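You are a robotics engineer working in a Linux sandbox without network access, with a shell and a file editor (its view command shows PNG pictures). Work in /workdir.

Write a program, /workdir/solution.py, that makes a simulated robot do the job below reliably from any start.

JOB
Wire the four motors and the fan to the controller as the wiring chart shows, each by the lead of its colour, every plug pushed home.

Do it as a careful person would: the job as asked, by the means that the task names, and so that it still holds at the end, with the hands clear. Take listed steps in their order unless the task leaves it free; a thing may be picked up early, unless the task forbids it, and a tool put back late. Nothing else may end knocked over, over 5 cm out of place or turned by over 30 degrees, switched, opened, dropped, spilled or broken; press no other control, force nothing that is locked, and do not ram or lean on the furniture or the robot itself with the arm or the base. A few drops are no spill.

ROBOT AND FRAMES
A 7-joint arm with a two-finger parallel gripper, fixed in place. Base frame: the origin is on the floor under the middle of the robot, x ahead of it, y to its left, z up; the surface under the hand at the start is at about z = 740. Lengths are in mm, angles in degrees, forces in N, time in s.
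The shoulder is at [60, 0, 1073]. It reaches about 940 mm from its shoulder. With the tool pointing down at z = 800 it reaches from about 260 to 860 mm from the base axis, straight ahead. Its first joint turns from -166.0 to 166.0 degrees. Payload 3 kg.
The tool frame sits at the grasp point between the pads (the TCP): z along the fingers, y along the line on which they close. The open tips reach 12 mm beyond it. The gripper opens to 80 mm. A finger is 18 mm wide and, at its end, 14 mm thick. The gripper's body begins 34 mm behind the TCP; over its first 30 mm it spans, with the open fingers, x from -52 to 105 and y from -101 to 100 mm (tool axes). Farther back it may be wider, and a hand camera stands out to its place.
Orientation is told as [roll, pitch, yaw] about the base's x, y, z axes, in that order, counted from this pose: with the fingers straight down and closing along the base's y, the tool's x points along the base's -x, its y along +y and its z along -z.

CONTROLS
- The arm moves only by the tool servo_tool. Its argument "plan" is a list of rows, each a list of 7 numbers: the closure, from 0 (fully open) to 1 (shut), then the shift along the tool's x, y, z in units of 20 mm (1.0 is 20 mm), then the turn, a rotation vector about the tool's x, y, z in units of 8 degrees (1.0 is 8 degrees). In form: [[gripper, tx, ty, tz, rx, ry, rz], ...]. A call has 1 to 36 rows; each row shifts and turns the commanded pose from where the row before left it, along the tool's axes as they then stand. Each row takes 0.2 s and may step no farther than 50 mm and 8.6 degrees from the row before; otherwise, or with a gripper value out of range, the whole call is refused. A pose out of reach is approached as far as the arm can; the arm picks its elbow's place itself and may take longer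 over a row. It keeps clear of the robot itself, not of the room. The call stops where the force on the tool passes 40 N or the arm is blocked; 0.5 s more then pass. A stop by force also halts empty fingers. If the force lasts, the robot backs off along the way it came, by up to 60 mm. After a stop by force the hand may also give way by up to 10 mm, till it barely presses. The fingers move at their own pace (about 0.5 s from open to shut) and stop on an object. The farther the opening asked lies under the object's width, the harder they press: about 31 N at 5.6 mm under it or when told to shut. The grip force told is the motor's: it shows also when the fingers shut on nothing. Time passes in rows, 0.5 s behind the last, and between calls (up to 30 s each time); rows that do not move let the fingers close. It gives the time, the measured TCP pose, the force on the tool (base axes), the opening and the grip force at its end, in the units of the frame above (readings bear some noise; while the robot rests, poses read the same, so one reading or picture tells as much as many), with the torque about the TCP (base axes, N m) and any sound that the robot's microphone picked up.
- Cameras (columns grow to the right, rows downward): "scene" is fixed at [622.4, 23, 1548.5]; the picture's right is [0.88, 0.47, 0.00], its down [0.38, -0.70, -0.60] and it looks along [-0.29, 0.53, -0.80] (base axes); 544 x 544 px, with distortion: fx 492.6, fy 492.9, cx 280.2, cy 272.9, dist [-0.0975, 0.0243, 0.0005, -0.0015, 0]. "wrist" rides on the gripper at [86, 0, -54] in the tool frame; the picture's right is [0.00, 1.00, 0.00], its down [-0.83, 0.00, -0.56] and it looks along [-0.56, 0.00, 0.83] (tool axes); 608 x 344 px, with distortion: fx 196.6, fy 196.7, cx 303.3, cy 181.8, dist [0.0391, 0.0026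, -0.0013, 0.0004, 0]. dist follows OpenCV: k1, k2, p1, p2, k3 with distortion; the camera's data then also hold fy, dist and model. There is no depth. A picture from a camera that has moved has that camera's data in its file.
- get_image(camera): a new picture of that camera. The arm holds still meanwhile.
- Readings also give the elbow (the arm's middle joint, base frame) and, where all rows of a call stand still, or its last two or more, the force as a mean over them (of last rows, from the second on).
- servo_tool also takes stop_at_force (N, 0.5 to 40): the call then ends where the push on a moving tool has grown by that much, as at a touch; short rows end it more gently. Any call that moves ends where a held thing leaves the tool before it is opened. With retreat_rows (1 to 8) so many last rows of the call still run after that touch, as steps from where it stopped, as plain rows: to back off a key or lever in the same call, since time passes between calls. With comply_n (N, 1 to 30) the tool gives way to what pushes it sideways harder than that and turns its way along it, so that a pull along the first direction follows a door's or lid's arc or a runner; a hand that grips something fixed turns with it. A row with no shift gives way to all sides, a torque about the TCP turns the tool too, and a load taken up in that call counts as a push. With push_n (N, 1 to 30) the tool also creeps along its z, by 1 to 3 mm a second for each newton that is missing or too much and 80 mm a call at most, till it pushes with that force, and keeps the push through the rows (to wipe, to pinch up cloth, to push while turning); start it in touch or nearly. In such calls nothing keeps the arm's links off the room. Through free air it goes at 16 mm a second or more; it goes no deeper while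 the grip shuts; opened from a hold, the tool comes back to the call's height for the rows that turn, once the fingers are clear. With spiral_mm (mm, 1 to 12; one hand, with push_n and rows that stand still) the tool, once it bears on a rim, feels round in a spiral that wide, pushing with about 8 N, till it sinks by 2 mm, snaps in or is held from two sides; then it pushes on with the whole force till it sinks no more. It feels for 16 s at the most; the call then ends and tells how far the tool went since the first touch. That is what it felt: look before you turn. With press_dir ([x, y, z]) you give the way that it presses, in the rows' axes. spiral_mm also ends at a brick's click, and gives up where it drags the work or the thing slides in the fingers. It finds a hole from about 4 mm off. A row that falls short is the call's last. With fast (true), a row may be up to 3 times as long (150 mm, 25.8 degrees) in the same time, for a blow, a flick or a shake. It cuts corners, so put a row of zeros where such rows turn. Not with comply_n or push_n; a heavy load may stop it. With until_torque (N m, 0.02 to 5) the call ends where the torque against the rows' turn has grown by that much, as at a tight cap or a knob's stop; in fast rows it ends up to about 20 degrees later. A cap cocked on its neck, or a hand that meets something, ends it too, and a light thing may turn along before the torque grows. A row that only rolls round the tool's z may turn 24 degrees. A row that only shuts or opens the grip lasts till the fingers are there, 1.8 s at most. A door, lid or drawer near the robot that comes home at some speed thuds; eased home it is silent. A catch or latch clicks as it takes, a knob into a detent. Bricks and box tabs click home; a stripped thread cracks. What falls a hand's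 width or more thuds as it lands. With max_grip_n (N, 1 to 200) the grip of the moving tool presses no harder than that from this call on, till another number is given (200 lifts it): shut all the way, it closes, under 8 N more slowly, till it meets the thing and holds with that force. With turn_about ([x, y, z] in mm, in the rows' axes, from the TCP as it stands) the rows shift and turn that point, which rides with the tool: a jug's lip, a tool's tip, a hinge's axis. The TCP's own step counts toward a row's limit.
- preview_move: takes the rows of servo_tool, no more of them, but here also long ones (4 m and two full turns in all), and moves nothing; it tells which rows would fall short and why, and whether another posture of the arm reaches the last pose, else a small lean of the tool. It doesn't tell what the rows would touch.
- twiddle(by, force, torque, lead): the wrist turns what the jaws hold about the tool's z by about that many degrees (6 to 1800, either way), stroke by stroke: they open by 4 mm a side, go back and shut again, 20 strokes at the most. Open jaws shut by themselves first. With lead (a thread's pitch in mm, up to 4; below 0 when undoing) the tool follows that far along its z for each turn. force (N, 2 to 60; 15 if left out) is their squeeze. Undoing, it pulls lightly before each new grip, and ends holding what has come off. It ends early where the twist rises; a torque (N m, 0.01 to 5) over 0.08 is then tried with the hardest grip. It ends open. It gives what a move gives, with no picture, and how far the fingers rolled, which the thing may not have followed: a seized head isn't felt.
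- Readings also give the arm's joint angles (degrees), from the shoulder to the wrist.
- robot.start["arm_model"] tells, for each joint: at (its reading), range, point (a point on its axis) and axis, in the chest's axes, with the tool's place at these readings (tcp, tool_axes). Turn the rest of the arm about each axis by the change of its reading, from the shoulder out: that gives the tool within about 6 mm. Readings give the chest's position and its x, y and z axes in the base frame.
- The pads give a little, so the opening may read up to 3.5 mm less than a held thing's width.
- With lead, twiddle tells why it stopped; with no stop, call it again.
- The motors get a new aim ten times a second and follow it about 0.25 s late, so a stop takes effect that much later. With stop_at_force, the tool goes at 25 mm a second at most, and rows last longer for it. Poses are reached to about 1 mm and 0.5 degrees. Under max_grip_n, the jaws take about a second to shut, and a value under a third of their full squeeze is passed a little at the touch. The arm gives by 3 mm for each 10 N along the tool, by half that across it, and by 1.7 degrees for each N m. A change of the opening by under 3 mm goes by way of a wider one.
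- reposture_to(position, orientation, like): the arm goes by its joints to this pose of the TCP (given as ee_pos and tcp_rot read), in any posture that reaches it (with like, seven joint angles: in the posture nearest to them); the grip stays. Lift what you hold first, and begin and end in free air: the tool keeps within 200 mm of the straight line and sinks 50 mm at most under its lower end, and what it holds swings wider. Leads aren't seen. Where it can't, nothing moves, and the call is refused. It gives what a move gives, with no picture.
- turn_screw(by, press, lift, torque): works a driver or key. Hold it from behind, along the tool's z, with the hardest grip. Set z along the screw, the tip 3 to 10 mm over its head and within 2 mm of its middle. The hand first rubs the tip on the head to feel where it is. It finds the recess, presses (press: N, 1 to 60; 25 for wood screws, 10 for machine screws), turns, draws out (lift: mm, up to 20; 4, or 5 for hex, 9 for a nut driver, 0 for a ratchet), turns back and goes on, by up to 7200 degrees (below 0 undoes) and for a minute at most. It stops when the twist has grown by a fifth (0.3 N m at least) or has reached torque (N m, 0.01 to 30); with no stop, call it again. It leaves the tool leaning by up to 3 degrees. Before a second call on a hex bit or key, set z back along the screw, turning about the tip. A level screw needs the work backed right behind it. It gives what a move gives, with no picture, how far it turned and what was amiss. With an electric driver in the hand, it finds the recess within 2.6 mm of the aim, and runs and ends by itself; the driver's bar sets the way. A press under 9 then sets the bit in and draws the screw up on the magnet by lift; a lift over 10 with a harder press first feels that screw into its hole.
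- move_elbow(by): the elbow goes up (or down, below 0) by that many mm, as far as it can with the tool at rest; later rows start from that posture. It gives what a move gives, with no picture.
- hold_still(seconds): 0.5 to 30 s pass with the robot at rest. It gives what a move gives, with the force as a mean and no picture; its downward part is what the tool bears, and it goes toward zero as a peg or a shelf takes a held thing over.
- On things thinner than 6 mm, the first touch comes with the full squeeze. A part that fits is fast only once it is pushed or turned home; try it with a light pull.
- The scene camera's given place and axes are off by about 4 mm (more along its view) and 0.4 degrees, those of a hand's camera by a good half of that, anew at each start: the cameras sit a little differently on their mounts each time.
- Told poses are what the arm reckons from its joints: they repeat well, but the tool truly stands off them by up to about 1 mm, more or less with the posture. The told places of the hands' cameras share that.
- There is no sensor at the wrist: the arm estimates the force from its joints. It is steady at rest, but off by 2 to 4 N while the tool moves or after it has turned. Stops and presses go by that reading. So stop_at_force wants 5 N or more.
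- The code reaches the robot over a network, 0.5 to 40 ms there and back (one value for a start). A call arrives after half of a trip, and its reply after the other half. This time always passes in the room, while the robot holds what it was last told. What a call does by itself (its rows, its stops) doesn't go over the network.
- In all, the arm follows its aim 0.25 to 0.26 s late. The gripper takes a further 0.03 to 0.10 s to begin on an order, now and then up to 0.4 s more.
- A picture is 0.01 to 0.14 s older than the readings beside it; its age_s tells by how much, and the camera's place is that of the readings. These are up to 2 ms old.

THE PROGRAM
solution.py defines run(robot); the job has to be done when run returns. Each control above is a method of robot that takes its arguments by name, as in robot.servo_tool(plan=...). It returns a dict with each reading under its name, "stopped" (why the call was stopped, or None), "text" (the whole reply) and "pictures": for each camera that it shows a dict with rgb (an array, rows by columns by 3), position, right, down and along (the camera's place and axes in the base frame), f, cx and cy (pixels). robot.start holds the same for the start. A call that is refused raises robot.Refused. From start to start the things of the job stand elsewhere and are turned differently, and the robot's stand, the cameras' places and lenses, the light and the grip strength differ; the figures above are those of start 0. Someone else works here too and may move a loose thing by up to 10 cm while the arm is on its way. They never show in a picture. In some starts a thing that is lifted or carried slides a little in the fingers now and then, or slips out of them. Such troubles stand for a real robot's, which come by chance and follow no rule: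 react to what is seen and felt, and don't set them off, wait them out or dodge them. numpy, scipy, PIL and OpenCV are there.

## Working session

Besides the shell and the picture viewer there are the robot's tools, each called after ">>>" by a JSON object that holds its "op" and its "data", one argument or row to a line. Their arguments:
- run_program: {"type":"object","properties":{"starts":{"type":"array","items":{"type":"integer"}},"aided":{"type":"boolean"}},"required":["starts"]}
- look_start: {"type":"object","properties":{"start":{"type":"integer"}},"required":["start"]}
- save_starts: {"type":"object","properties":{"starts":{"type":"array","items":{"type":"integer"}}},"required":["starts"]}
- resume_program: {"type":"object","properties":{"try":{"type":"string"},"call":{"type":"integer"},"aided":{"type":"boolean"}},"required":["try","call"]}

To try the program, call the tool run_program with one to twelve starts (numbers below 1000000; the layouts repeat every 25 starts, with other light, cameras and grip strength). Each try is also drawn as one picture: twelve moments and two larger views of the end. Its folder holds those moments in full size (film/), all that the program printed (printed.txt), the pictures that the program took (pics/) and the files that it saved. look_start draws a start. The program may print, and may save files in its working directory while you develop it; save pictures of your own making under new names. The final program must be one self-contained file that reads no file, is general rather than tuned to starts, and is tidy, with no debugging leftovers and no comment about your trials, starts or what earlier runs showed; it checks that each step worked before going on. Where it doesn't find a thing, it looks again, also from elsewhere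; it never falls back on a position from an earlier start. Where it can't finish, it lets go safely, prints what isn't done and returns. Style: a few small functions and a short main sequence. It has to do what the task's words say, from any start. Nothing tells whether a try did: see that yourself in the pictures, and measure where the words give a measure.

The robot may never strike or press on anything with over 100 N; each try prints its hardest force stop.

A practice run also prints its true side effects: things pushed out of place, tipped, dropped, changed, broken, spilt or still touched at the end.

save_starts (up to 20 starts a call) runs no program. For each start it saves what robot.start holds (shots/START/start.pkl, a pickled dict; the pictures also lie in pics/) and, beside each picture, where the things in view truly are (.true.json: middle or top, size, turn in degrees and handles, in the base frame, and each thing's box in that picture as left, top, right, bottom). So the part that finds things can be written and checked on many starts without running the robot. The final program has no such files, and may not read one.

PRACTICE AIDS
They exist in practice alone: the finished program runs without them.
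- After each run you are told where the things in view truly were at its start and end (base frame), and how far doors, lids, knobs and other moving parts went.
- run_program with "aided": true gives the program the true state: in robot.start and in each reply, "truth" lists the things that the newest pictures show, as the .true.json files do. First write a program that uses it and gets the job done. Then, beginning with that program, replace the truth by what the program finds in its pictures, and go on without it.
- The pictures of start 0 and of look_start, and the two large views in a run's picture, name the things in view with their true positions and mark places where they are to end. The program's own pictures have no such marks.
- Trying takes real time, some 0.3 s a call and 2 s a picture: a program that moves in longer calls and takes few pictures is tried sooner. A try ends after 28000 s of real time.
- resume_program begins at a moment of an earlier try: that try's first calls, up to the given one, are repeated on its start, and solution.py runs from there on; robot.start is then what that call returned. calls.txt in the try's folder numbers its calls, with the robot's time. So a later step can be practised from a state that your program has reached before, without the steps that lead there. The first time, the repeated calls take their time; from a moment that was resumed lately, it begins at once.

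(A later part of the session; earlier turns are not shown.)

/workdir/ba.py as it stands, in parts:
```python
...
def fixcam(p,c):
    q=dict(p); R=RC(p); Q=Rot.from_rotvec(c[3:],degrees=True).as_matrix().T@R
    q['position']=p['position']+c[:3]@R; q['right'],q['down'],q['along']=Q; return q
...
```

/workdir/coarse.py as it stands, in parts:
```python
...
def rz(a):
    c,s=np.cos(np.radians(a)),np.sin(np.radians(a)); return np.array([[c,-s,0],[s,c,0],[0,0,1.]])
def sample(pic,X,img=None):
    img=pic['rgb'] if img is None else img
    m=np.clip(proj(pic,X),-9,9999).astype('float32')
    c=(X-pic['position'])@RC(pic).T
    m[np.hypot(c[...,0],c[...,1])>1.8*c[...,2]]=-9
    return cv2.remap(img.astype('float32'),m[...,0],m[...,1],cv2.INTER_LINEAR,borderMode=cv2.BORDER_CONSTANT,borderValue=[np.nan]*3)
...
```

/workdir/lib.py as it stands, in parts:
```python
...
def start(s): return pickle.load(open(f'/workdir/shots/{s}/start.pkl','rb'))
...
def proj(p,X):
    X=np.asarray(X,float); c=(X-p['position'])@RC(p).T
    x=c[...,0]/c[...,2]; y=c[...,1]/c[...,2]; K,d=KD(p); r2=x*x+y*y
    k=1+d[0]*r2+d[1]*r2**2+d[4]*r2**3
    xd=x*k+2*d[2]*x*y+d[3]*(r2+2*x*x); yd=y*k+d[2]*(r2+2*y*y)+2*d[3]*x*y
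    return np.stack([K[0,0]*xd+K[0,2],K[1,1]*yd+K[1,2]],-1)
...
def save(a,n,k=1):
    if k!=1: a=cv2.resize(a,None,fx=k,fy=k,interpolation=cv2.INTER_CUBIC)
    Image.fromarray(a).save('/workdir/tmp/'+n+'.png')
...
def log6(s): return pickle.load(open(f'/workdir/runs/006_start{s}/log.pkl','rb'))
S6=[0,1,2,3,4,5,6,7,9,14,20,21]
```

View /workdir/tmp/a.png

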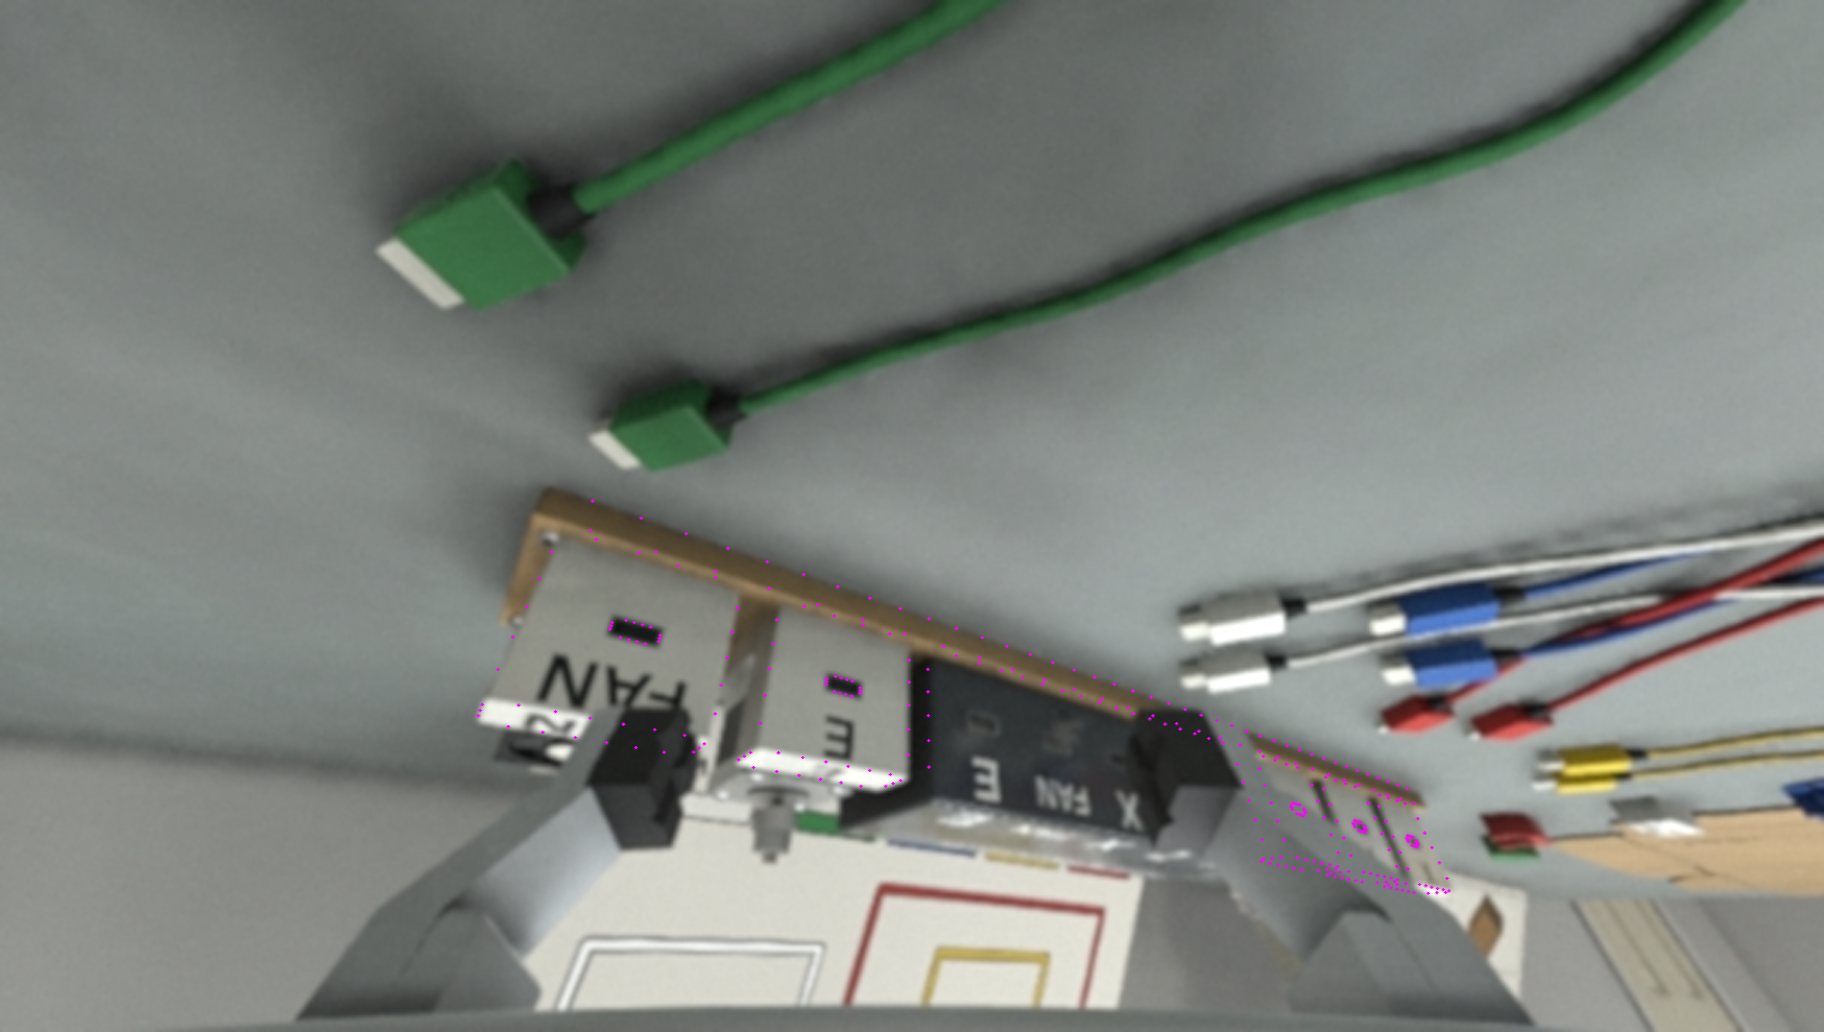

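```bash
cd /workdir; cat > ba3.py <<'E'
from ba import *
from scipy.optimize import least_squares
R0=np.diag([-1.,1,-1])
def rot(r): return Rot.from_euler('xyz',r,degrees=True).as_matrix()@R0
def spot(pic,centre,right,up,size,dark,reach):
    k=.25; a,b=[np.arange(-s-reach,s+reach+k/2,k) for s in size]; u,v=np.meshgrid(a,b)
    im=sample(pic,centre+u[...,None]*right+v[...,None]*up).mean(-1)
    n=round(reach/k); t=cv2.GaussianBlur(1-dark(u,v).astype('float32'),(0,0),2.5)[n:-n,n:-n]
    s=cv2.matchTemplate(np.nan_to_num(im,nan=128),t,cv2.TM_CCOEFF_NORMED); s=np.nan_to_num(s)
    j,i=np.unravel_index(s.argmax(),s.shape)
    return proj(pic,centre+(i-n)*k*right+(j-n)*k*up),s[j,i]
HS=np.array([-284.7,-216.6,-148.5,142.3,210.3])
if __name__=='__main__':
  out={}; F=[]
  for s in S6:
    L=log6(s); pics=[l['pic'] for l in L[:11]]
    x0=np.r_[L[0]['rig'],315,np.zeros(6),np.zeros(5)]; x=x0.copy(); sig=np.array([10,10,5,2,4,4,4,.4,.4,.4,1e-3,1,1,1,1])
    def sock(x,i): return x[:3]+rz(x[3])@[HS[i]+x[10+i],0,36]
    for reach in (16,5,3):
        obs=[]
        for n,p in enumerate(pics):
            q=fixcam(p,x[4:10])
            for i in range(5):
                c=sock(x,i); d=q['position']-c
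                if np.linalg.norm(d)>260 or -d@rz(x[3])[:,1]<.45*np.linalg.norm(d): continue
                uv,sc=spot(q,c,rz(x[3])[:,0],np.array([0,0,1.]),(11,6),lambda u,v:(abs(u)<6.7)&(abs(v)<3),reach)
                if sc>.85: obs.append((p,i,uv,sc))
        f=lambda x: np.r_[np.concatenate([proj(fixcam(p,x[4:10]),sock(x,i))-uv for p,i,uv,_ in obs])/.4,(x-x0)/sig]
        r=least_squares(f,x,loss='soft_l1'); x=r.x
    e=f(x)[:-15]*.4
    # fingers
    p=dict(pics[0]); p['rgb']=np.max([q['rgb'] for q in pics+[L[11]['pic']]],0); T=rot(L[0]['rot']); t=np.array(L[0]['tcp']); q=fixcam(p,x[4:10]); fo=[]
    for sd in (-1,1):
        c=t+T@[9,sd*48,12]
        uv,sc=spot(q,c+T@[0,0,-3],T[:,1]*sd,T[:,2],(4,6),lambda u,v:(u<0)&(v<3),6)
        r=ray(q,[uv])[0]@T; o=(q['position']-t)@T; y=o+r*(9-o[0])/r[0]; fo+=[abs(y[1]),y[2]+3,sc]
    F.append(fo)
    print(s,len(obs),x,e.std().round(2),np.round(fo,2)); out[s]=x
  print(np.mean(F,0),np.std(F,0)); print(np.mean(list(out.values()),0))
  pickle.dump(out,open('tmp/ba3.pkl','wb'))
  save(p['rgb'][::-1,::-1][:140,150:450],'a',4)
E
python3 ba3.py
```

```text
0 17 [483.5  596.48 740.06 315.03   1.58   0.2   -0.92  -0.12  -0.02  -0.11   0.     0.11  -0.01  -0.12  -0.29] 0.23 [49.99  9.25  0.99 49.25  9.    0.97]
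1 20 [482.85 528.24 741.8  315.11   6.99  -3.12   1.9    0.11  -0.28   0.02   0.    -0.61  -0.68  -0.14   0.26] 0.24 [47.75  8.5   0.98 51.    8.77  0.99]
2 16 [413.92 596.55 740.67 314.92   0.89   4.95  -5.63   0.07  -0.12  -0.24   0.    -0.29  -0.21   0.01  -0.27] 0.22 [49.25  9.5   0.98 49.74  9.51  0.99]
3 20 [448.18 491.38 740.59 315.06   1.68   0.19   2.71   0.08   0.03  -0.02   0.    -0.07  -0.42  -0.3   -0.07] 0.16 [48.99  7.99  0.93 50.26  8.5   0.95]
4 19 [483.87 525.44 740.14 314.99   0.98  -2.3    7.61  -0.18   0.04   0.08   0.    -0.12  -0.21  -0.13  -0.23] 0.21 [50.5  10.01  0.98 49.5  10.01  0.99]
5 19 [482.81 527.13 740.28 315.1    0.83   1.06  -0.31   0.06  -0.21  -0.01   0.    -0.18  -0.32  -0.08  -0.07] 0.14 [49.49  9.01  0.95 50.25  9.26  0.98]
6 21 [377.92 560.98 739.62 315.01   1.34  -2.26   0.5    0.16  -0.15  -0.27   0.    -0.19  -0.27  -0.25  -0.59] 0.3 [50.25 10.74  0.98 49.26 10.75  0.99]
7 21 [447.81 633.44 740.73 315.06   0.15  -0.27   1.96  -0.06  -0.19  -0.14   0.    -0.25  -0.36  -0.25   0.05] 0.19 [48.5   8.77  0.91 50.5   9.01  1.  ]
9 20 [379.23 632.15 741.2  314.8   -1.14   2.74   1.05   0.03   0.01   0.25  -0.     0.35   0.51   0.68   0.24] 0.2 [50.    7.75  0.98 47.99  7.48  0.99]
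14 20 [449.2  562.71 742.36 315.02  -0.94  -1.81  -0.64  -0.12   0.05   0.05  -0.    -0.01   0.09   0.74   0.87] 0.24 [49.51  8.76  0.96 49.51  9.    0.97]
20 20 [377.91 562.27 740.91 314.99   1.03   1.3   -0.42  -0.1   -0.1    0.16   0.    -0.11  -0.27  -0.35  -0.28] 0.13 [48.26  8.01  0.96 49.75  8.    0.97]
21 16 [590.43 562.19 740.64 314.96  -0.04   0.01  -5.54   0.06  -0.04  -0.2   -0.    -0.01  -0.17   0.2    0.17] 0.11 [48.99  8.74  0.97 49.49  8.73  0.95]
[49.29  8.92  0.97 49.71  9.    0.98] [0.8  0.83 0.02 0.73 0.82 0.01]
[451.47 564.91 740.75 315.     1.11   0.06   0.19  -0.    -0.08  -0.04   0.    -0.12  -0.19   0.    -0.02]
```

```bash
cd /workdir; cat > tmp/e4.py <<'E'
import sys; sys.path.insert(0,'/workdir')
from ba3 import *
out=pickle.load(open('tmp/ba3.pkl','rb')); k=.25
u,z=np.meshgrid(np.arange(-115,115,k),np.arange(72,0,-k)); ims=[]
for s in S6:
    x=out[s]
    for l in log6(s)[3:11]:
        q=fixcam(l['pic'],x[4:10]); X=x[:3]+np.stack([u,0*u,z],-1)@rz(x[3]).T
        im=sample(q,X); d=np.linalg.norm(X-q['position'],axis=-1); im[d>200]=np.nan; ims.append(im)
m=np.nanmedian(ims,0); g=m.mean(-1)
for p in range(-80,81,40):
    t=((abs(u-p)<7.6)&(abs(z-36)<3.9))*1.-2*((abs(u-p)<6.6)&(abs(z-36)<2.9))*.7
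    i=int((p+115)/k); T=cv2.GaussianBlur(t,(0,0),2)[144-22:144+23,i-38:i+39].astype('float32')
    sc=cv2.matchTemplate(np.nan_to_num(g[144-34:144+35,i-50:i+51]).astype('float32'),T,cv2.TM_CCOEFF_NORMED); a,b=np.unravel_index(sc.argmax(),sc.shape); print(p,p+(b-12)*k,36-(a-12)*k,sc.max())
save(np.clip(np.nan_to_num(m)*1.6,0,255).astype('uint8'),'a',1.6)
E
python3 tmp/e4.py 2>&1 | grep -v Warn
```

```text
-80 -79.75 36.0 0.937528
-40 -39.75 36.0 0.94176114
0 0.25 36.0 0.94474024
40 40.25 36.0 0.92625654
80 80.25 36.0 0.92693335
```

View /workdir/tmp/a.png

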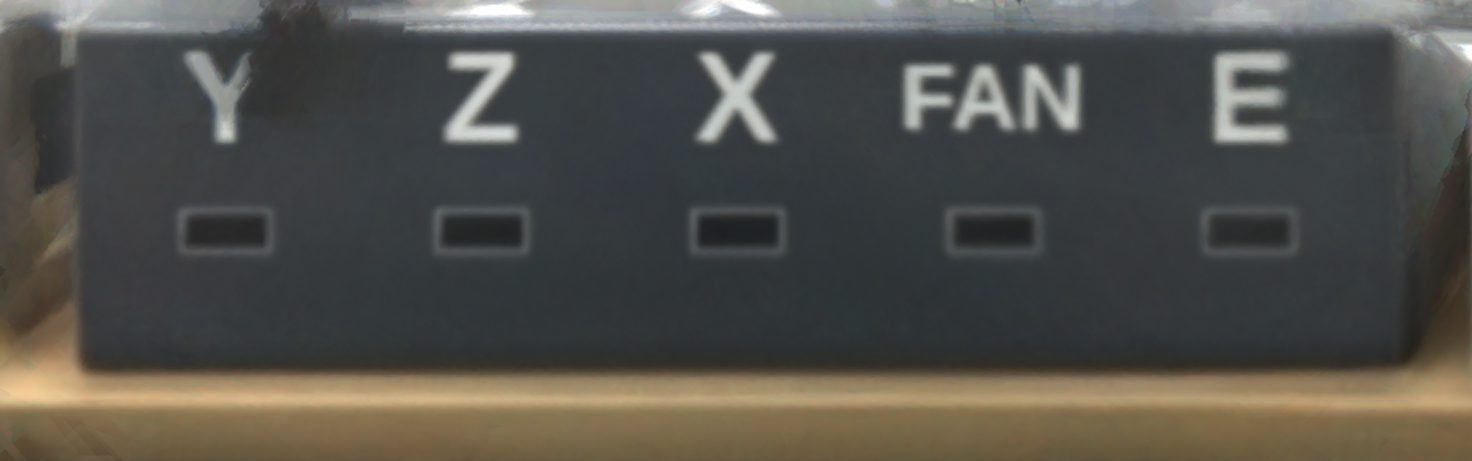

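```bash
cd /workdir; cat > core.py <<'E'
import cv2
import numpy as np
from scipy.optimize import least_squares
from scipy.spatial.transform import Rotation

TABLE = 740.0
X, Y, Z = np.eye(3)
DOWN = np.diag([-1.0, 1.0, -1.0])
HOUSINGS = np.array([-285.0, -217.0, -149.0, 142.0, 210.0])
SOCKET_Z = 36.0
PAD_CORNER = np.array([9.0, 49.5, 9.0])


def turn(*degrees):
    return Rotation.from_euler("xyz", degrees, degrees=True).as_matrix()


def upright(heading=0.0, lean=0.0):
    return turn(0, -lean, 90 + heading) @ DOWN


class Picture:
    def __init__(self, data):
        self.rgb = data["rgb"].astype(np.float32)
        self.place = np.array(data["position"], float)
        self.axes = np.array([data["right"], data["down"], data["along"]], float).T
        self.focal = np.array([data["f"], data.get("fy", data["f"])])
        self.centre = np.array([data["cx"], data["cy"]])
        self.dist = np.array(data.get("dist", np.zeros(5)), float)

    def moved(self, place, axes):
        other = object.__new__(Picture)
        other.__dict__ = dict(self.__dict__, place=place, axes=axes)
        return other

    def mounted(self, offset):
        return self.moved(self.place + self.axes @ offset[:3], self.axes @ turn(*offset[3:]))

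    def within(self, origin, axes):
        return self.moved((self.place - origin) @ axes, axes.T @ self.axes)

    def project(self, points):
        c = (points - self.place) @ self.axes
        depth = np.maximum(c[..., 2], np.hypot(c[..., 0], c[..., 1]) / 2 + 1e-6)
        x, y = c[..., 0] / depth, c[..., 1] / depth
        k1, k2, p1, p2, k3 = self.dist
        r = x * x + y * y
        k = 1 + r * (k1 + r * (k2 + r * k3))
        bent = [x * k + 2 * p1 * x * y + p2 * (r + 2 * x * x), y * k + p1 * (r + 2 * y * y) + 2 * p2 * x * y]
        return np.stack(bent, -1) * self.focal + self.centre

    def sample(self, points, image=None):
        image = self.rgb if image is None else image
        return cv2.remap(image, self.project(points).astype(np.float32), None, cv2.INTER_LINEAR,
                         borderValue=[np.nan] * 4)


def search_rig(pic):
    cells = np.arange(-1300, 1300, 3.0)
    x, y = np.meshgrid(cells, cells)
    layers = np.dstack([np.log(pic.sample(np.dstack([x, y, 0 * x + TABLE + z])) + 15) @ np.float32(mix)
                        for z, mix in ((63, [1 / 3] * 3), (7, [1, 0, -1]))])
    layers = np.where(np.isfinite(layers), layers, np.nanmedian(layers, (0, 1)))
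    grid = np.dstack(np.meshgrid(np.arange(-900, 900, 4.0), np.arange(300, 1050, 4.0)))

    def band(image, u, v, width, depth):
        return np.roll(cv2.blur(image, (width // 4 + 1, depth // 4 + 1)), (-round(v / 4), -round(u / 4)), (0, 1))

    best = (-1.0,)
    for yaw in np.arange(0, 360, 1.5):
        spots = grid @ turn(0, 0, yaw)[:2, :2].T
        top, wood = cv2.split(cv2.remap(layers, np.float32((spots - cells[0]) / 3), None, cv2.INTER_LINEAR))
        dark = band(top, 0, 44, 192, 32)
        white = [band(top, u, 8, 48, 8) for u in HOUSINGS]
        gaps = [band(top, u, 8, 0, 8) for u in (-251, -183, 176)]
        board = [band(wood, u, -6, 176, 4) - band(wood, u, -26, 176, 12) for u in (-220, -40, 140)]
        cues = [(np.min(white[:3], 0) - dark) / 0.7, (np.mean(white[3:], 0) - dark) / 0.7,
                (np.mean(white, 0) - np.mean(gaps, 0)) / 0.8, np.min(board, 0) / 0.25]
        score = np.prod(np.clip(cues, 0, 1), 0)[:, 90:-90]
        row, column = np.unravel_index(score.argmax(), score.shape)
        best = max(best, (score[row, column], *spots[row, column + 90], TABLE, yaw))
    return best[0], np.array(best[1:])


def spot(pic, centre, right, up, size, is_dark, reach):
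    cell = 0.25
    a, b = np.meshgrid(*[np.arange(-s - reach, s + reach + cell / 2, cell) for s in size])
    patch = np.nan_to_num(pic.sample(centre + a[..., None] * right + b[..., None] * up).mean(-1), nan=128)
    n = round(reach / cell)
    pattern = cv2.GaussianBlur(np.float32(~is_dark(a, b)), (0, 0), 2.5)[n:-n, n:-n]
    score = np.nan_to_num(cv2.matchTemplate(patch, pattern, cv2.TM_CCOEFF_NORMED))
    row, column = np.unravel_index(score.argmax(), score.shape)
    return pic.project(centre + cell * ((column - n) * right + (row - n) * up)), score[row, column]


def fit_rig(pics, in_tool, guess):
    prior = np.r_[guess, np.zeros(6)]
    spread = np.array([10, 10, 2, 2, 4, 4, 4, 0.25, 0.25, 0.25])
    state = prior

    def socket(state, u):
        return state[:3] + turn(0, 0, state[3]) @ [u, 0, SOCKET_Z]

    def misfit(state):
        errors = [(pic.mounted(state[4:]).project(socket(state, u)) - pixel) / 1.2 for pic, u, pixel in sockets]
        errors += [(in_tool.mounted(state[4:]).project(corner) - pixel) / 0.25 for corner, pixel in pads]
        return np.concatenate(errors + [(state - prior) / spread])

    for reach in (18, 6, 3):
        along, inward, _ = turn(0, 0, state[3]).T
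        sockets, pads = [], []
        for pic in pics:
            for u in HOUSINGS:
                sight = socket(state, u) - pic.place
                if np.linalg.norm(sight) < min(260, sight @ inward / 0.45):
                    pixel, score = spot(pic.mounted(state[4:]), socket(state, u), along, Z, (11, 6),
                                        lambda a, b: (abs(a) < 6.7) & (abs(b) < 3), reach)
                    sockets += [(pic, u, pixel)] * (score > 0.85)
        for side in (-1, 1):
            corner = PAD_CORNER * [1, side, 1] - 3 * Z
            pixel, score = spot(in_tool.mounted(state[4:]), corner, side * Y, Z, (4, 6),
                                lambda a, b: (a < 0) & (b < 3), min(reach, 12))
            pads += [(corner, pixel)] * (score > 0.8)
        state = least_squares(misfit, state, loss="soft_l1").x
    good = len({u for _, u, _ in sockets}) >= 4 and len(pads) == 2 and np.median(abs(misfit(state))) < 1
    return state[:4], state[4:], good, len(sockets), np.abs(misfit(state))[:-10].max()
E
sed -i 's/\* (score > 0.85)/* int(score > 0.85)/; s/\* (score > 0.8)/* int(score > 0.8)/' core.py
cat > tmp/e5.py <<'E'
import sys; sys.path.insert(0,'/workdir')
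from lib import log6,S6,pickle
from core import *
np.set_printoptions(suppress=True,linewidth=200,precision=2)
out={}
for s in S6:
    L=log6(s); P=[Picture(l['pic']) for l in L]
    sc,g=search_rig(P[0])
    for sel in ((3,7,10,1,2),range(11)):
        pp=[P[i] for i in sel]
        t=P[3].within(np.array(L[3]['tcp']),turn(*L[3]['rot'])@DOWN); t.rgb=np.max([p.rgb for p in pp],0)
        r=fit_rig(pp,t,g); print(s,round(sc,2),g-r[0],*r)
    out[s]=r[:2]
pickle.dump(out,open('tmp/cal6.pkl','wb'))
E
python3 tmp/e5.py
```

```text
0 0.03 [0. 0. 0. 0.] [509.12 577.   740.   315.  ] [ 1.56  0.12 -1.23 -0.   -0.01 -0.08] False 0 0.08000198068498321
0 0.03 [0. 0. 0. 0.] [509.12 577.   740.   315.  ] [ 1.55  0.19 -1.   -0.   -0.04 -0.26] False 0 0.19971298566588302
1 0.05 [0. 0. 0. 0.] [517.6  506.29 740.   315.  ] [ 5.03 -3.67  1.57  0.02  0.08  0.18] False 0 0.17040471572886418
1 0.05 [0. 0. 0. 0.] [517.6  506.29 740.   315.  ] [ 4.84 -3.67  1.9   0.02  0.05  0.07] False 0 0.08979331123964585
2 0.02 [0. 0. 0. 0.] [372.27 516.92 740.   321.  ] [ 0.49  4.57 -6.09 -0.03 -0.05 -0.34] False 0 0.25259424099294847
2 0.02 [0. 0. 0. 0.] [372.27 516.92 740.   321.  ] [ 0.57  4.64 -6.19 -0.03 -0.04 -0.24] False 0 0.21583543554856988
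3 0.06 [0. 0. 0. 0.] [466.81 432.54 740.   330.  ] [ 1.37 -0.53  3.14  0.01  0.03  0.07] False 0 0.07795930027657505
3 0.06 [0. 0. 0. 0.] [466.81 432.54 740.   330.  ] [ 1.37 -0.53  3.14  0.01  0.03  0.07] False 0 0.07795930027657505
4 0.04 [0. 0. 0. 0.] [513.24 454.76 740.   340.5 ] [ 1.42 -2.05  7.38  0.02  0.06  0.17] False 0 0.15111262827338123
4 0.04 [0. 0. 0. 0.] [513.24 454.76 740.   340.5 ] [ 1.53 -1.97  7.59  0.02  0.06  0.16] False 0 0.14452482075591888
5 0.04 [ 3.4  -0.8  -0.51 -0.08] [435.01 574.98 740.51 315.08] [ 0.    1.16 -0.95  0.02 -0.   -0.01] False 6 0.34227562874581474
5 0.04 [ 3.33 -0.95 -0.32 -0.08] [435.07 575.12 740.32 315.08] [ 0.12  1.06 -0.19  0.01 -0.02  0.04] False 11 0.270512135668947
6 0.13 [ 9.64  1.76 -0.85 -0.02] [377.86 561.1  740.85 315.02] [ 1.81 -1.58 -0.57  0.09 -0.21 -0.22] True 11 0.5868971497917149
6 0.13 [ 9.76  1.71 -0.81 -0.  ] [377.74 561.15 740.81 315.  ] [ 1.73 -1.63 -0.49  0.11 -0.15 -0.21] True 21 0.7337914868622875
7 0.31 [ 7.19  4.25 -0.81 -0.09] [448.18 632.15 740.81 315.09] [-1.07 -0.45  1.17  0.06 -0.15 -0.2 ] True 11 0.43202429581067275
7 0.31 [ 7.05  3.84 -0.48 -0.07] [448.33 632.56 740.48 315.07] [-0.99 -0.57  1.88 -0.03 -0.11 -0.11] True 21 0.5206782619116979
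9 0.39 [ 6.47  1.85 -1.02  0.17] [378.19 631.72 741.02 314.83] [-0.    2.01  0.27  0.08  0.04  0.2 ] True 11 0.6066630080870066
9 0.39 [ 6.11  1.35 -0.64  0.23] [378.55 632.22 740.64 314.77] [ 0.23  1.87  1.04 -0.03 -0.    0.3 ] True 20 1.53909600463057
14 0.04 [ 8.69  4.95 -1.76 -1.53] [400.69 609.62 741.76 315.03] [-0.71 -2.5  -0.84  0.04  0.03 -0.01] False 6 0.5657676394908625
14 0.04 [ 8.71  4.42 -1.94 -1.47] [400.67 610.16 741.94 314.97] [-0.6  -2.64 -0.65 -0.09  0.07  0.11] False 11 1.1939716063107162
20 0.11 [ 6.45 -1.13  0.17 -0.  ] [378.21 561.15 739.83 315.  ] [-0.18  0.33 -0.5  -0.01  0.02  0.1 ] True 10 0.2760976228129882
20 0.11 [ 6.63 -1.23 -0.12  0.  ] [378.04 561.26 740.12 315.  ] [-0.14  0.11 -0.82 -0.1   0.    0.11] True 20 1.0452804218635001
21 0.02 [0. 0. 0. 0.] [619.43 540.23 740.   315.  ] [-0.3  -0.49 -6.1  -0.   -0.06 -0.25] False 0 0.21299747798764201
21 0.02 [0. 0. 0. 0.] [619.43 540.23 740.   315.  ] [-0.3  -0.49 -6.1  -0.   -0.06 -0.26] False 0 0.21343538595283462
```

```bash
cd /workdir; cat > hand0.py <<'E'


class Hand:
    def __init__(self, robot):
        self.robot, self.reading = robot, robot.start
        self.origin, self.axes, self.mount = np.zeros(3), np.eye(3), np.zeros(6)
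        self.closure = 1 - robot.start["opening"] / 80
        self.aim = self.pose()

    def pose(self):
        return (self.reading["ee_pos"] - self.origin) @ self.axes, self.axes.T @ turn(*self.reading["tcp_rot"]) @ DOWN

    def work_at(self, rig):
        place, axes = self.origin + self.axes @ self.aim[0], self.axes @ self.aim[1]
        self.origin, self.axes = rig[:3], turn(0, 0, rig[3])
        self.aim = (place - self.origin) @ self.axes, self.axes.T @ axes

    def run(self, rows, **options):
        plan = [[float(np.clip(self.closure, 0, 1))] + [float(v) for v in row] for row in rows]
        self.reading = self.robot.servo_tool(plan=plan, **options)
        place, axes = self.pose()
        if self.reading["stopped"] or "push_n" in options or np.linalg.norm(place - self.aim[0]) > 2:
            self.aim = place, axes
        return not self.reading["stopped"]

    def move(self, *poses, step=30, **options):
        rows = []
        for place, axes in poses:
            shift, spin = place - self.aim[0], Rotation.from_matrix(self.aim[1].T @ axes).as_rotvec(degrees=True)
            count = int(max(np.linalg.norm(shift) / step, np.linalg.norm(spin) / 8)) + 1
            for i in range(count):
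                now = self.aim[1] @ Rotation.from_rotvec(spin * i / count, degrees=True).as_matrix()
                rows.append(np.r_[shift @ now / 20, spin / 8] / count)
            self.aim = np.array(place, float), axes
        for first in range(0, len(rows) - 36, 36):
            aim = self.aim
            if not self.run(rows[first:first + 36], **options):
                return False
            self.aim = aim
        return self.run(rows[(len(rows) - 1) // 36 * 36:], **options)

    def open_to(self, width):
        self.closure = 1 - width / 80
        self.run([np.zeros(6)])

    def look(self, camera="wrist"):
        self.shot = self.robot.get_image(camera=camera)
        pic = Picture(self.shot["pictures"][camera])
        return (pic.mounted(self.mount) if camera == "wrist" else pic).within(self.origin, self.axes)
E
cat core.py hand0.py > solution.py; cat >> solution.py <<'E'

import pickle
np.set_printoptions(suppress=True,linewidth=200,precision=1)
W={'red':(-285,0),'yellow':(-217,-80),'blue':(-149,-40),'green':(80,142),'white':(40,210)}
LOG=[]
def run(robot):
    h=Hand(robot)
    def look(tag):
        p=h.look(); LOG.append(dict(tag=tag,pic=h.shot['pictures']['wrist'],truth=h.shot.get('truth'),reading={k:v for k,v in h.reading.items() if k not in('pictures','truth')},rig=rig,mount=h.mount)); return p
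    _,rig=search_rig(Picture(robot.start['pictures']['scene'])); h.work_at(rig)
    h.move((np.array([0,-120,250]),upright()))
    pics=[]
    for u,v,z,a,t in ((190,-60,100,0,5),(110,-90,110,-25,10),(-160,-90,110,25,10),(-230,-60,100,0,5)):
        h.move((np.array([u,v,z]),upright(a,t))); h.look(); pics.append(Picture(h.shot['pictures']['wrist']))
    t=pics[-1].within(np.array(h.reading['ee_pos']),turn(*h.reading['tcp_rot'])@DOWN); t.rgb=np.max([p.rgb for p in pics],0)
    rig,h.mount,*r=fit_rig(pics,t,rig); print(rig,h.mount,r); h.work_at(rig)
    def plugs(c):
        out=[]
        tr=h.shot['truth']; tr=tr['things'] if isinstance(tr,dict) else tr
        for t in tr:
            if t['name']==c+' plug':
                p=(np.array(t['centre'])-h.origin)@h.axes; a=(t['yaw']-rig[3]+90)%180-90
                if not(p[2]>25 and p[1]>-16): out.append((p,a,t['tilt'],t['foot_top_z']))
        return sorted(out,key=lambda x:x[0][0])
    for c in ('yellow','blue','red','green','white'):
        for k in (0,1):
            h.closure=1-28/80
            h.move((np.array([-30,-110,220]),upright(0,-20))); look('over')
            P=plugs(c); print(c,k,P)
            if not P: continue
            p,a,_,_=P[0]; u=W[c][k]
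            R=upright(a,12); d=turn(0,0,a)@Y; g=p-3*d-R[:,2]*7
            h.move((g+[0,0,90]-20*d,upright(a,-10))); look('hover')
            h.move((g+[0,0,35],R)); look('low')
            if not h.move((g,R),step=6,stop_at_force=10): print('  stopped',h.reading['stopped'],h.pose()[0]-g); h.move((g+[0,0,90],R)); continue
            look('open'); h.open_to(0); look('shut'); op=h.reading['opening']
            R2=upright(0,12); e=np.array([u,-14,SOCKET_Z])-R2[:,2]*7
            h.move((g+[0,0,45],R),(np.array([u,-50,60]),R2),(e-13*Y,R2),step=20); look('front'); op2=h.reading['opening']
            t0=h.reading['clock']
            h.run([np.zeros(6)]*3,push_n=20,spiral_mm=3,press_dir=[float(x) for x in R2.T@Y])
            print('  op',op,op2,'end',h.pose()[0]-e,round(h.reading['clock']-t0,1),'snap' in h.reading['text'],h.reading['stopped'][17:50])
            look('in'); h.open_to(24)
            h.move((h.aim[0]+[0,-3,60],R2)); look('after')
    h.move((np.array([-30,-140,200]),upright(0,0))); look('end')
    pickle.dump(LOG,open('log.pkl','wb'))
E
```

```text
(no output)
```

>>> {"op": "run_program", "data": {
  "starts": [0,3,11],
  "aided": true
}}

```text
start 0: the program crashed; ended at 88 s after 72 calls; force stops 1, the hardest at 40 N; side effects: rig red lead a is still touched; picture: runs/007_start0/film.png
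truly, at the start (base frame, mm): red lead middle [219.0, 605.0, 743.0]; red plug middle [309.0, 670.0, 745.0], turned -67.0 degrees; red plug middle [328.0, 625.0, 745.0], turned -67.0 degrees; yellow lead middle [144.0, 706.0, 743.0]; yellow plug middle [208.0, 798.0, 745.0], turned -47.0 degrees; yellow plug middle [240.0, 763.0, 745.0], turned -47.0 degrees; blue lead middle [289.0, 469.0, 743.0]; blue plug middle [345.0, 566.0, 745.0], turned -43.0 degrees; blue plug middle [380.0, 533.0, 745.0], turned -43.0 degrees; green lead middle [554.0, 277.0, 743.0]; green plug middle [578.0, 386.0, 745.0], turned -25.0 degrees; green plug middle [622.0, 366.0, 745.0], turned -25.0 degrees; white lead middle [327.0, 398.0, 743.0]; white plug middle [392.0, 489.0, 745.0], turned -48.0 degrees; white plug middle [424.0, 454.0, 745.0], turned -48.0 degrees; orange pulley middle [-14.0, 742.0, 748.0], turned -45.0 degrees
truly, at the end (base frame, mm): red lead middle [212.0, 652.0, 749.0]; red plug middle [274.0, 779.0, 770.0], turned -45.0 degrees; red plug middle [329.0, 625.0, 745.0], turned -68.0 degrees; yellow lead middle [245.0, 670.0, 751.0]; yellow plug middle [323.0, 743.0, 776.0], turned -45.0 degrees; yellow plug middle [261.0, 775.0, 745.0], turned -3.0 degrees; blue lead middle [287.0, 598.0, 750.0]; blue plug middle [371.0, 695.0, 775.0], turned -45.0 degrees; blue plug middle [398.0, 537.0, 745.0], turned -103.0 degrees; green lead middle [554.0, 277.0, 743.0]; green plug middle [578.0, 386.0, 745.0], turned -25.0 degrees; green plug middle [622.0, 366.0, 745.0], turned -25.0 degrees; white lead middle [327.0, 398.0, 743.0]; white plug middle [392.0, 489.0, 745.0], turned -48.0 degrees; white plug middle [424.0, 454.0, 745.0], turned -48.0 degrees; red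 hook middle [158.0, 909.0, 748.0], turned -49.0 degrees
[483.7 596.6 739.3 314.9] [ 1.8 -0.2 -0.8 -0.1 -0.  -0.1] [np.True_, 9, np.float64(0.5164831653053644)]
yellow 0 [(array([-337.2,  -53.2,    5.7]), np.float64(-1.8928297224669564), 90, [740.0, 751.0]), (array([-289.8,  -55.2,    5.7]), np.float64(-1.8928297224669564), 90, [740.0, 751.0])]
  op 15.2 15.2 end [0.1 1.4 1.7] 4.0 True  it sank and bears again, or is h
yellow 1 [(array([-284.2,  -34. ,    5.7]), np.float64(37.107170277533044), 90, [740.0, 751.0])]
  stopped stopped in row 6: the force on the tool changed by as much as was asked; the commanded pose now lies on the row's line, as far along as the tool got [-0.8  0.2 18. ]
blue 0 [(array([ -76.1, -119.9,    5.7]), np.float64(2.1071702775330436), 90, [740.0, 751.0]), (array([ -28.1, -118.4,    5.7]), np.float64(2.1071702775330436), 90, [740.0, 751.0])]
  op 15.2 15.2 end [-0.1 -0.2  1.9] 5.6 True  it sank and bears again, or is h
blue 1 [(array([ -18.2, -102.8,    5.7]), np.float64(-50.892829722466956), 90, [740.0, 751.0])]
  stopped stopped in row 6: the force on the tool passed its limit at 40 N (the readings are from after the stop); the commanded pose is now the measured one [0.1 0.2 1.6]
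red 0 [(array([-174.5,  -71.3,    5.7]), np.float64(-21.892829722466956), 90, [740.0, 751.0]), (array([-129.9,  -90.3,    5.7]), np.float64(-21.892829722466956), 90, [740.0, 751.0])]
Traceback (most recent call last):
  File "solution.py", line 216, in run
    print('  op',op,op2,'end',h.pose()[0]-e,round(h.reading['clock']-t0,1),'snap' in h.reading['text'],h.reading['stopped'][17:50])
                                                                                                       ~~~~~~~~~~~~~~~~~~~~^^^^^^^
TypeError: 'NoneType' object is not subscriptable

start 3: the program ran to its end; ended at 140 s after 127 calls; force stops 1, the hardest at 40 N; side effects: none; picture: runs/007_start3/film.png
truly, at the start (base frame, mm): red lead middle [173.0, 477.0, 743.0]; red plug middle [232.0, 571.0, 745.0], turned -44.0 degrees; red plug middle [267.0, 538.0, 745.0], turned -44.0 degrees; yellow lead middle [70.0, 515.0, 743.0]; yellow plug middle [129.0, 610.0, 745.0], turned -44.0 degrees; yellow plug middle [163.0, 577.0, 745.0], turned -44.0 degrees; blue lead middle [333.0, 355.0, 743.0]; blue plug middle [344.0, 466.0, 745.0], turned -17.0 degrees; blue plug middle [390.0, 451.0, 745.0], turned -18.0 degrees; green lead middle [491.0, 233.0, 743.0]; green plug middle [582.0, 298.0, 745.0], turned -67.0 degrees; green plug middle [601.0, 254.0, 745.0], turned -67.0 degrees; white lead middle [363.0, 270.0, 743.0]; white plug middle [421.0, 366.0, 745.0], turned -42.0 degrees; white plug middle [455.0, 333.0, 745.0], turned -44.0 degrees
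truly, at the end (base frame, mm): red lead middle [174.0, 476.0, 743.0]; red plug middle [233.0, 571.0, 745.0], turned -41.0 degrees; red plug middle [267.0, 538.0, 745.0], turned -44.0 degrees; yellow lead middle [201.0, 567.0, 749.0]; yellow plug middle [287.0, 637.0, 775.0], turned -45.0 degrees; yellow plug middle [246.0, 655.0, 745.0], turned -17.0 degrees; blue lead middle [299.0, 476.0, 760.0]; blue plug middle [335.0, 589.0, 776.0], turned -45.0 degrees; blue plug middle [413.0, 511.0, 776.0], turned -45.0 degrees; green lead middle [461.0, 297.0, 751.0]; green plug middle [498.0, 427.0, 775.0], turned -45.0 degrees; green plug middle [600.0, 256.0, 745.0], turned -89.0 degrees; white lead middle [363.0, 270.0, 743.0]; white plug middle [421.0, 366.0, 745.0], turned -42.0 degrees; white plug middle [455.0, 333.0, 745.0], turned -44.0 degrees; wiring chart middle [593.0, 661.0, 873.0], turned -33.0 degrees
hanged by as much as was asked; the commanded pose now lies on the row's line, as far along as the tool got [-0.5  0.3 16.7]
blue 0 [(array([-56.7, -91.7,   5.1]), np.float64(28.01741272001709), 90, [740.0, 751.0]), (array([-13.6, -69.7,   5.1]), np.float64(27.01741272001709), 90, [740.0, 751.0])]
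  op 15.4 15.4 end [-1.1  0.9  1.3] 5.7 True  it sank and bears again, or is h
blue 1 [(array([-13.6, -58.4,   5.1]), np.float64(-33.98258727998291), 90, [740.0, 751.0])]
  op 15.4 15.4 end [-0.6  1.2  1.4] 5.1 True  it sank and bears again, or is h
red 0 [(array([-209.4,  -96. ,    5.1]), np.float64(4.0174127200170915), 90, [740.0, 751.0]), (array([-162.1,  -95.2,    5.1]), np.float64(1.0174127200170915), 90, [740.0, 751.0])]
  stopped stopped in row 6: the force on the tool changed by as much as was asked; the commanded pose now lies on the row's line, as far along as the tool got [0.  1.3 6. ]
red 1 [(array([-209.4,  -96. ,    5.1]), np.float64(4.0174127200170915), 90, [740.0, 751.0]), (array([-162.1,  -95.2,    5.1]), np.float64(1.0174127200170915), 90, [740.0, 751.0])]
  stopped stopped in row 6: the force on the tool changed by as much as was asked; the commanded pose now lies on the row's line, as far along as the tool got [0.1 0.1 5.5]
green 0 [(array([230.4, -42.1,   5.1]), np.float64(-21.98258727998291), 90, [740.0, 751.0]), (array([274.9, -59.7,   5.1]), np.float64(-21.98258727998291), 90, [740.0, 751.0])]
  op 15.4 15.4 end [-0.4  1.2  1.1] 5.9 True  it sank and bears again, or is h
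green 1 [(array([272.8, -59. ,   5.1]), np.float64(-41.98258727998291), 90, [740.0, 751.0])]
  stopped stopped in row 6: the force on the tool changed by as much as was asked; the commanded pose now lies on the row's line, as far along as the tool got [-0.2  1.8 13.1]
white 0 [(array([  68.5, -107.9,    5.1]), np.float64(3.0174127200170915), 90, [740.0, 751.0]), (array([ 115.8, -107.2,    5.1]), np.float64(1.0174127200170915), 90, [740.0, 751.0])]
  stopped stopped in row 6: the force on the tool changed by as much as was asked; the commanded pose now lies on the row's line, as far along as the tool got [-2.3  0.3  5.2]
white 1 [(array([  68.5, -107.9,    5.1]), np.float64(3.0174127200170915), 90, [740.0, 751.0]), (array([ 115.8, -107.2,    5.1]), np.float64(1.0174127200170915), 90, [740.0, 751.0])]
  stopped stopped in row 6: the force on the tool changed by as much as was asked; the commanded pose now lies on the row's line, as far along as the tool got [-0.2  0.3  5.2]

start 11: the program ran to its end; ended at 152 s after 127 calls; force stops 1, the hardest at 40 N; side effects: none; picture: runs/007_start11/film.png
truly, at the start (base frame, mm): red lead middle [156.0, 565.0, 743.0]; red plug middle [233.0, 646.0, 745.0], turned -56.0 degrees; red plug middle [259.0, 606.0, 745.0], turned -56.0 degrees; yellow lead middle [41.0, 665.0, 743.0]; yellow plug middle [125.0, 739.0, 745.0], turned -61.0 degrees; yellow plug middle [149.0, 697.0, 745.0], turned -61.0 degrees; blue lead middle [269.0, 509.0, 743.0]; blue plug middle [346.0, 590.0, 745.0], turned -56.0 degrees; blue plug middle [373.0, 550.0, 745.0], turned -56.0 degrees; green lead middle [383.0, 399.0, 743.0]; green plug middle [484.0, 449.0, 745.0], turned -76.0 degrees; green plug middle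 [495.0, 403.0, 745.0], turned -76.0 degrees; white lead middle [243.0, 410.0, 743.0]; white plug middle [323.0, 489.0, 745.0], turned -58.0 degrees; white plug middle [349.0, 448.0, 745.0], turned -58.0 degrees; orange pulley middle [-85.0, 742.0, 748.0], turned -45.0 degrees
truly, at the end (base frame, mm): red lead middle [156.0, 565.0, 743.0]; red plug middle [233.0, 646.0, 745.0], turned -56.0 degrees; red plug middle [259.0, 606.0, 745.0], turned -56.0 degrees; yellow lead middle [176.0, 660.0, 748.0]; yellow plug middle [251.0, 742.0, 774.0], turned -46.0 degrees; yellow plug middle [218.0, 750.0, 745.0], turned -11.0 degrees; blue lead middle [245.0, 578.0, 751.0]; blue plug middle [300.0, 695.0, 775.0], turned -45.0 degrees; blue plug middle [373.0, 552.0, 745.0], turned -81.0 degrees; green lead middle [407.0, 436.0, 759.0]; green plug middle [462.0, 533.0, 776.0], turned -45.0 degrees; green plug middle [506.0, 489.0, 776.0], turned -45.0 degrees; white lead middle [243.0, 410.0, 743.0]; white plug middle [323.0, 489.0, 745.0], turned -58.0 degrees; white plug middle [349.0, 448.0, 745.0], turned -57.0 degrees; wiring chart middle [478.0, 802.0, 873.0], turned -45.0 degrees
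ch as was asked; the commanded pose now lies on the row's line, as far along as the tool got [-0.4 -0.8 37.2]
blue 0 [(array([-44.1, -53.5,   3.8]), np.float64(-10.777519565290845), 90, [740.0, 751.0]), (array([  3.4, -62.5,   3.8]), np.float64(-10.777519565290845), 90, [740.0, 751.0])]
  op 15.0 15.0 end [-1.1 -0.3  1. ] 9.1 True  it sank and bears again, or is h
blue 1 [(array([  1.9, -61.1,   3.8]), np.float64(-34.777519565290845), 90, [740.0, 751.0])]
  stopped stopped in row 6: the force on the tool passed its limit at 40 N (the readings are from after the stop); the commanded pose is now the measured one [ 0.  -0.2  3.5]
red 0 [(array([-163.4,  -94.3,    3.8]), np.float64(-10.777519565290845), 90, [740.0, 751.0]), (array([-116.7, -104. ,    3.8]), np.float64(-10.777519565290845), 90, [740.0, 751.0])]
  stopped stopped in row 6: the force on the tool changed by as much as was asked; the commanded pose now lies on the row's line, as far along as the tool got [-0.3  0.6  6.7]
red 1 [(array([-163.4,  -94.3,    3.8]), np.float64(-10.777519565290845), 90, [740.0, 751.0]), (array([-116.7, -104. ,    3.8]), np.float64(-10.777519565290845), 90, [740.0, 751.0])]
  stopped stopped in row 6: the force on the tool changed by as much as was asked; the commanded pose now lies on the row's line, as far along as the tool got [0.4 0.8 6.5]
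green 0 [(array([153.2, -54.9,   3.8]), np.float64(-30.777519565290845), 90, [740.0, 751.0]), (array([193.6, -79.4,   3.8]), np.float64(-30.777519565290845), 90, [740.0, 751.0])]
  op 15.0 15.0 end [-0.3  1.   2. ] 7.0 True  it sank and bears again, or is h
green 1 [(array([196.5, -76.6,   3.8]), np.float64(-29.777519565290845), 90, [740.0, 751.0])]
  op 15.2 15.2 end [-0.4 -0.6  0.7] 6.0 True  it sank and bears again, or is h
white 0 [(array([  11.4, -141. ,    3.8]), np.float64(-12.777519565290845), 90, [740.0, 751.0]), (array([  58.9, -151.4,    3.8]), np.float64(-11.777519565290845), 90, [740.0, 751.0])]
  stopped stopped in row 6: the force on the tool changed by as much as was asked; the commanded pose now lies on the row's line, as far along as the tool got [0.5 0.6 3.2]
white 1 [(array([  11.4, -141. ,    3.8]), np.float64(-12.777519565290845), 90, [740.0, 751.0]), (array([  58.9, -151.4,    3.8]), np.float64(-11.777519565290845), 90, [740.0, 751.0])]
  stopped stopped in row 6: the force on the tool changed by as much as was asked; the commanded pose now lies on the row's line, as far along as the tool got [-0.3  0.2  3.1]
```

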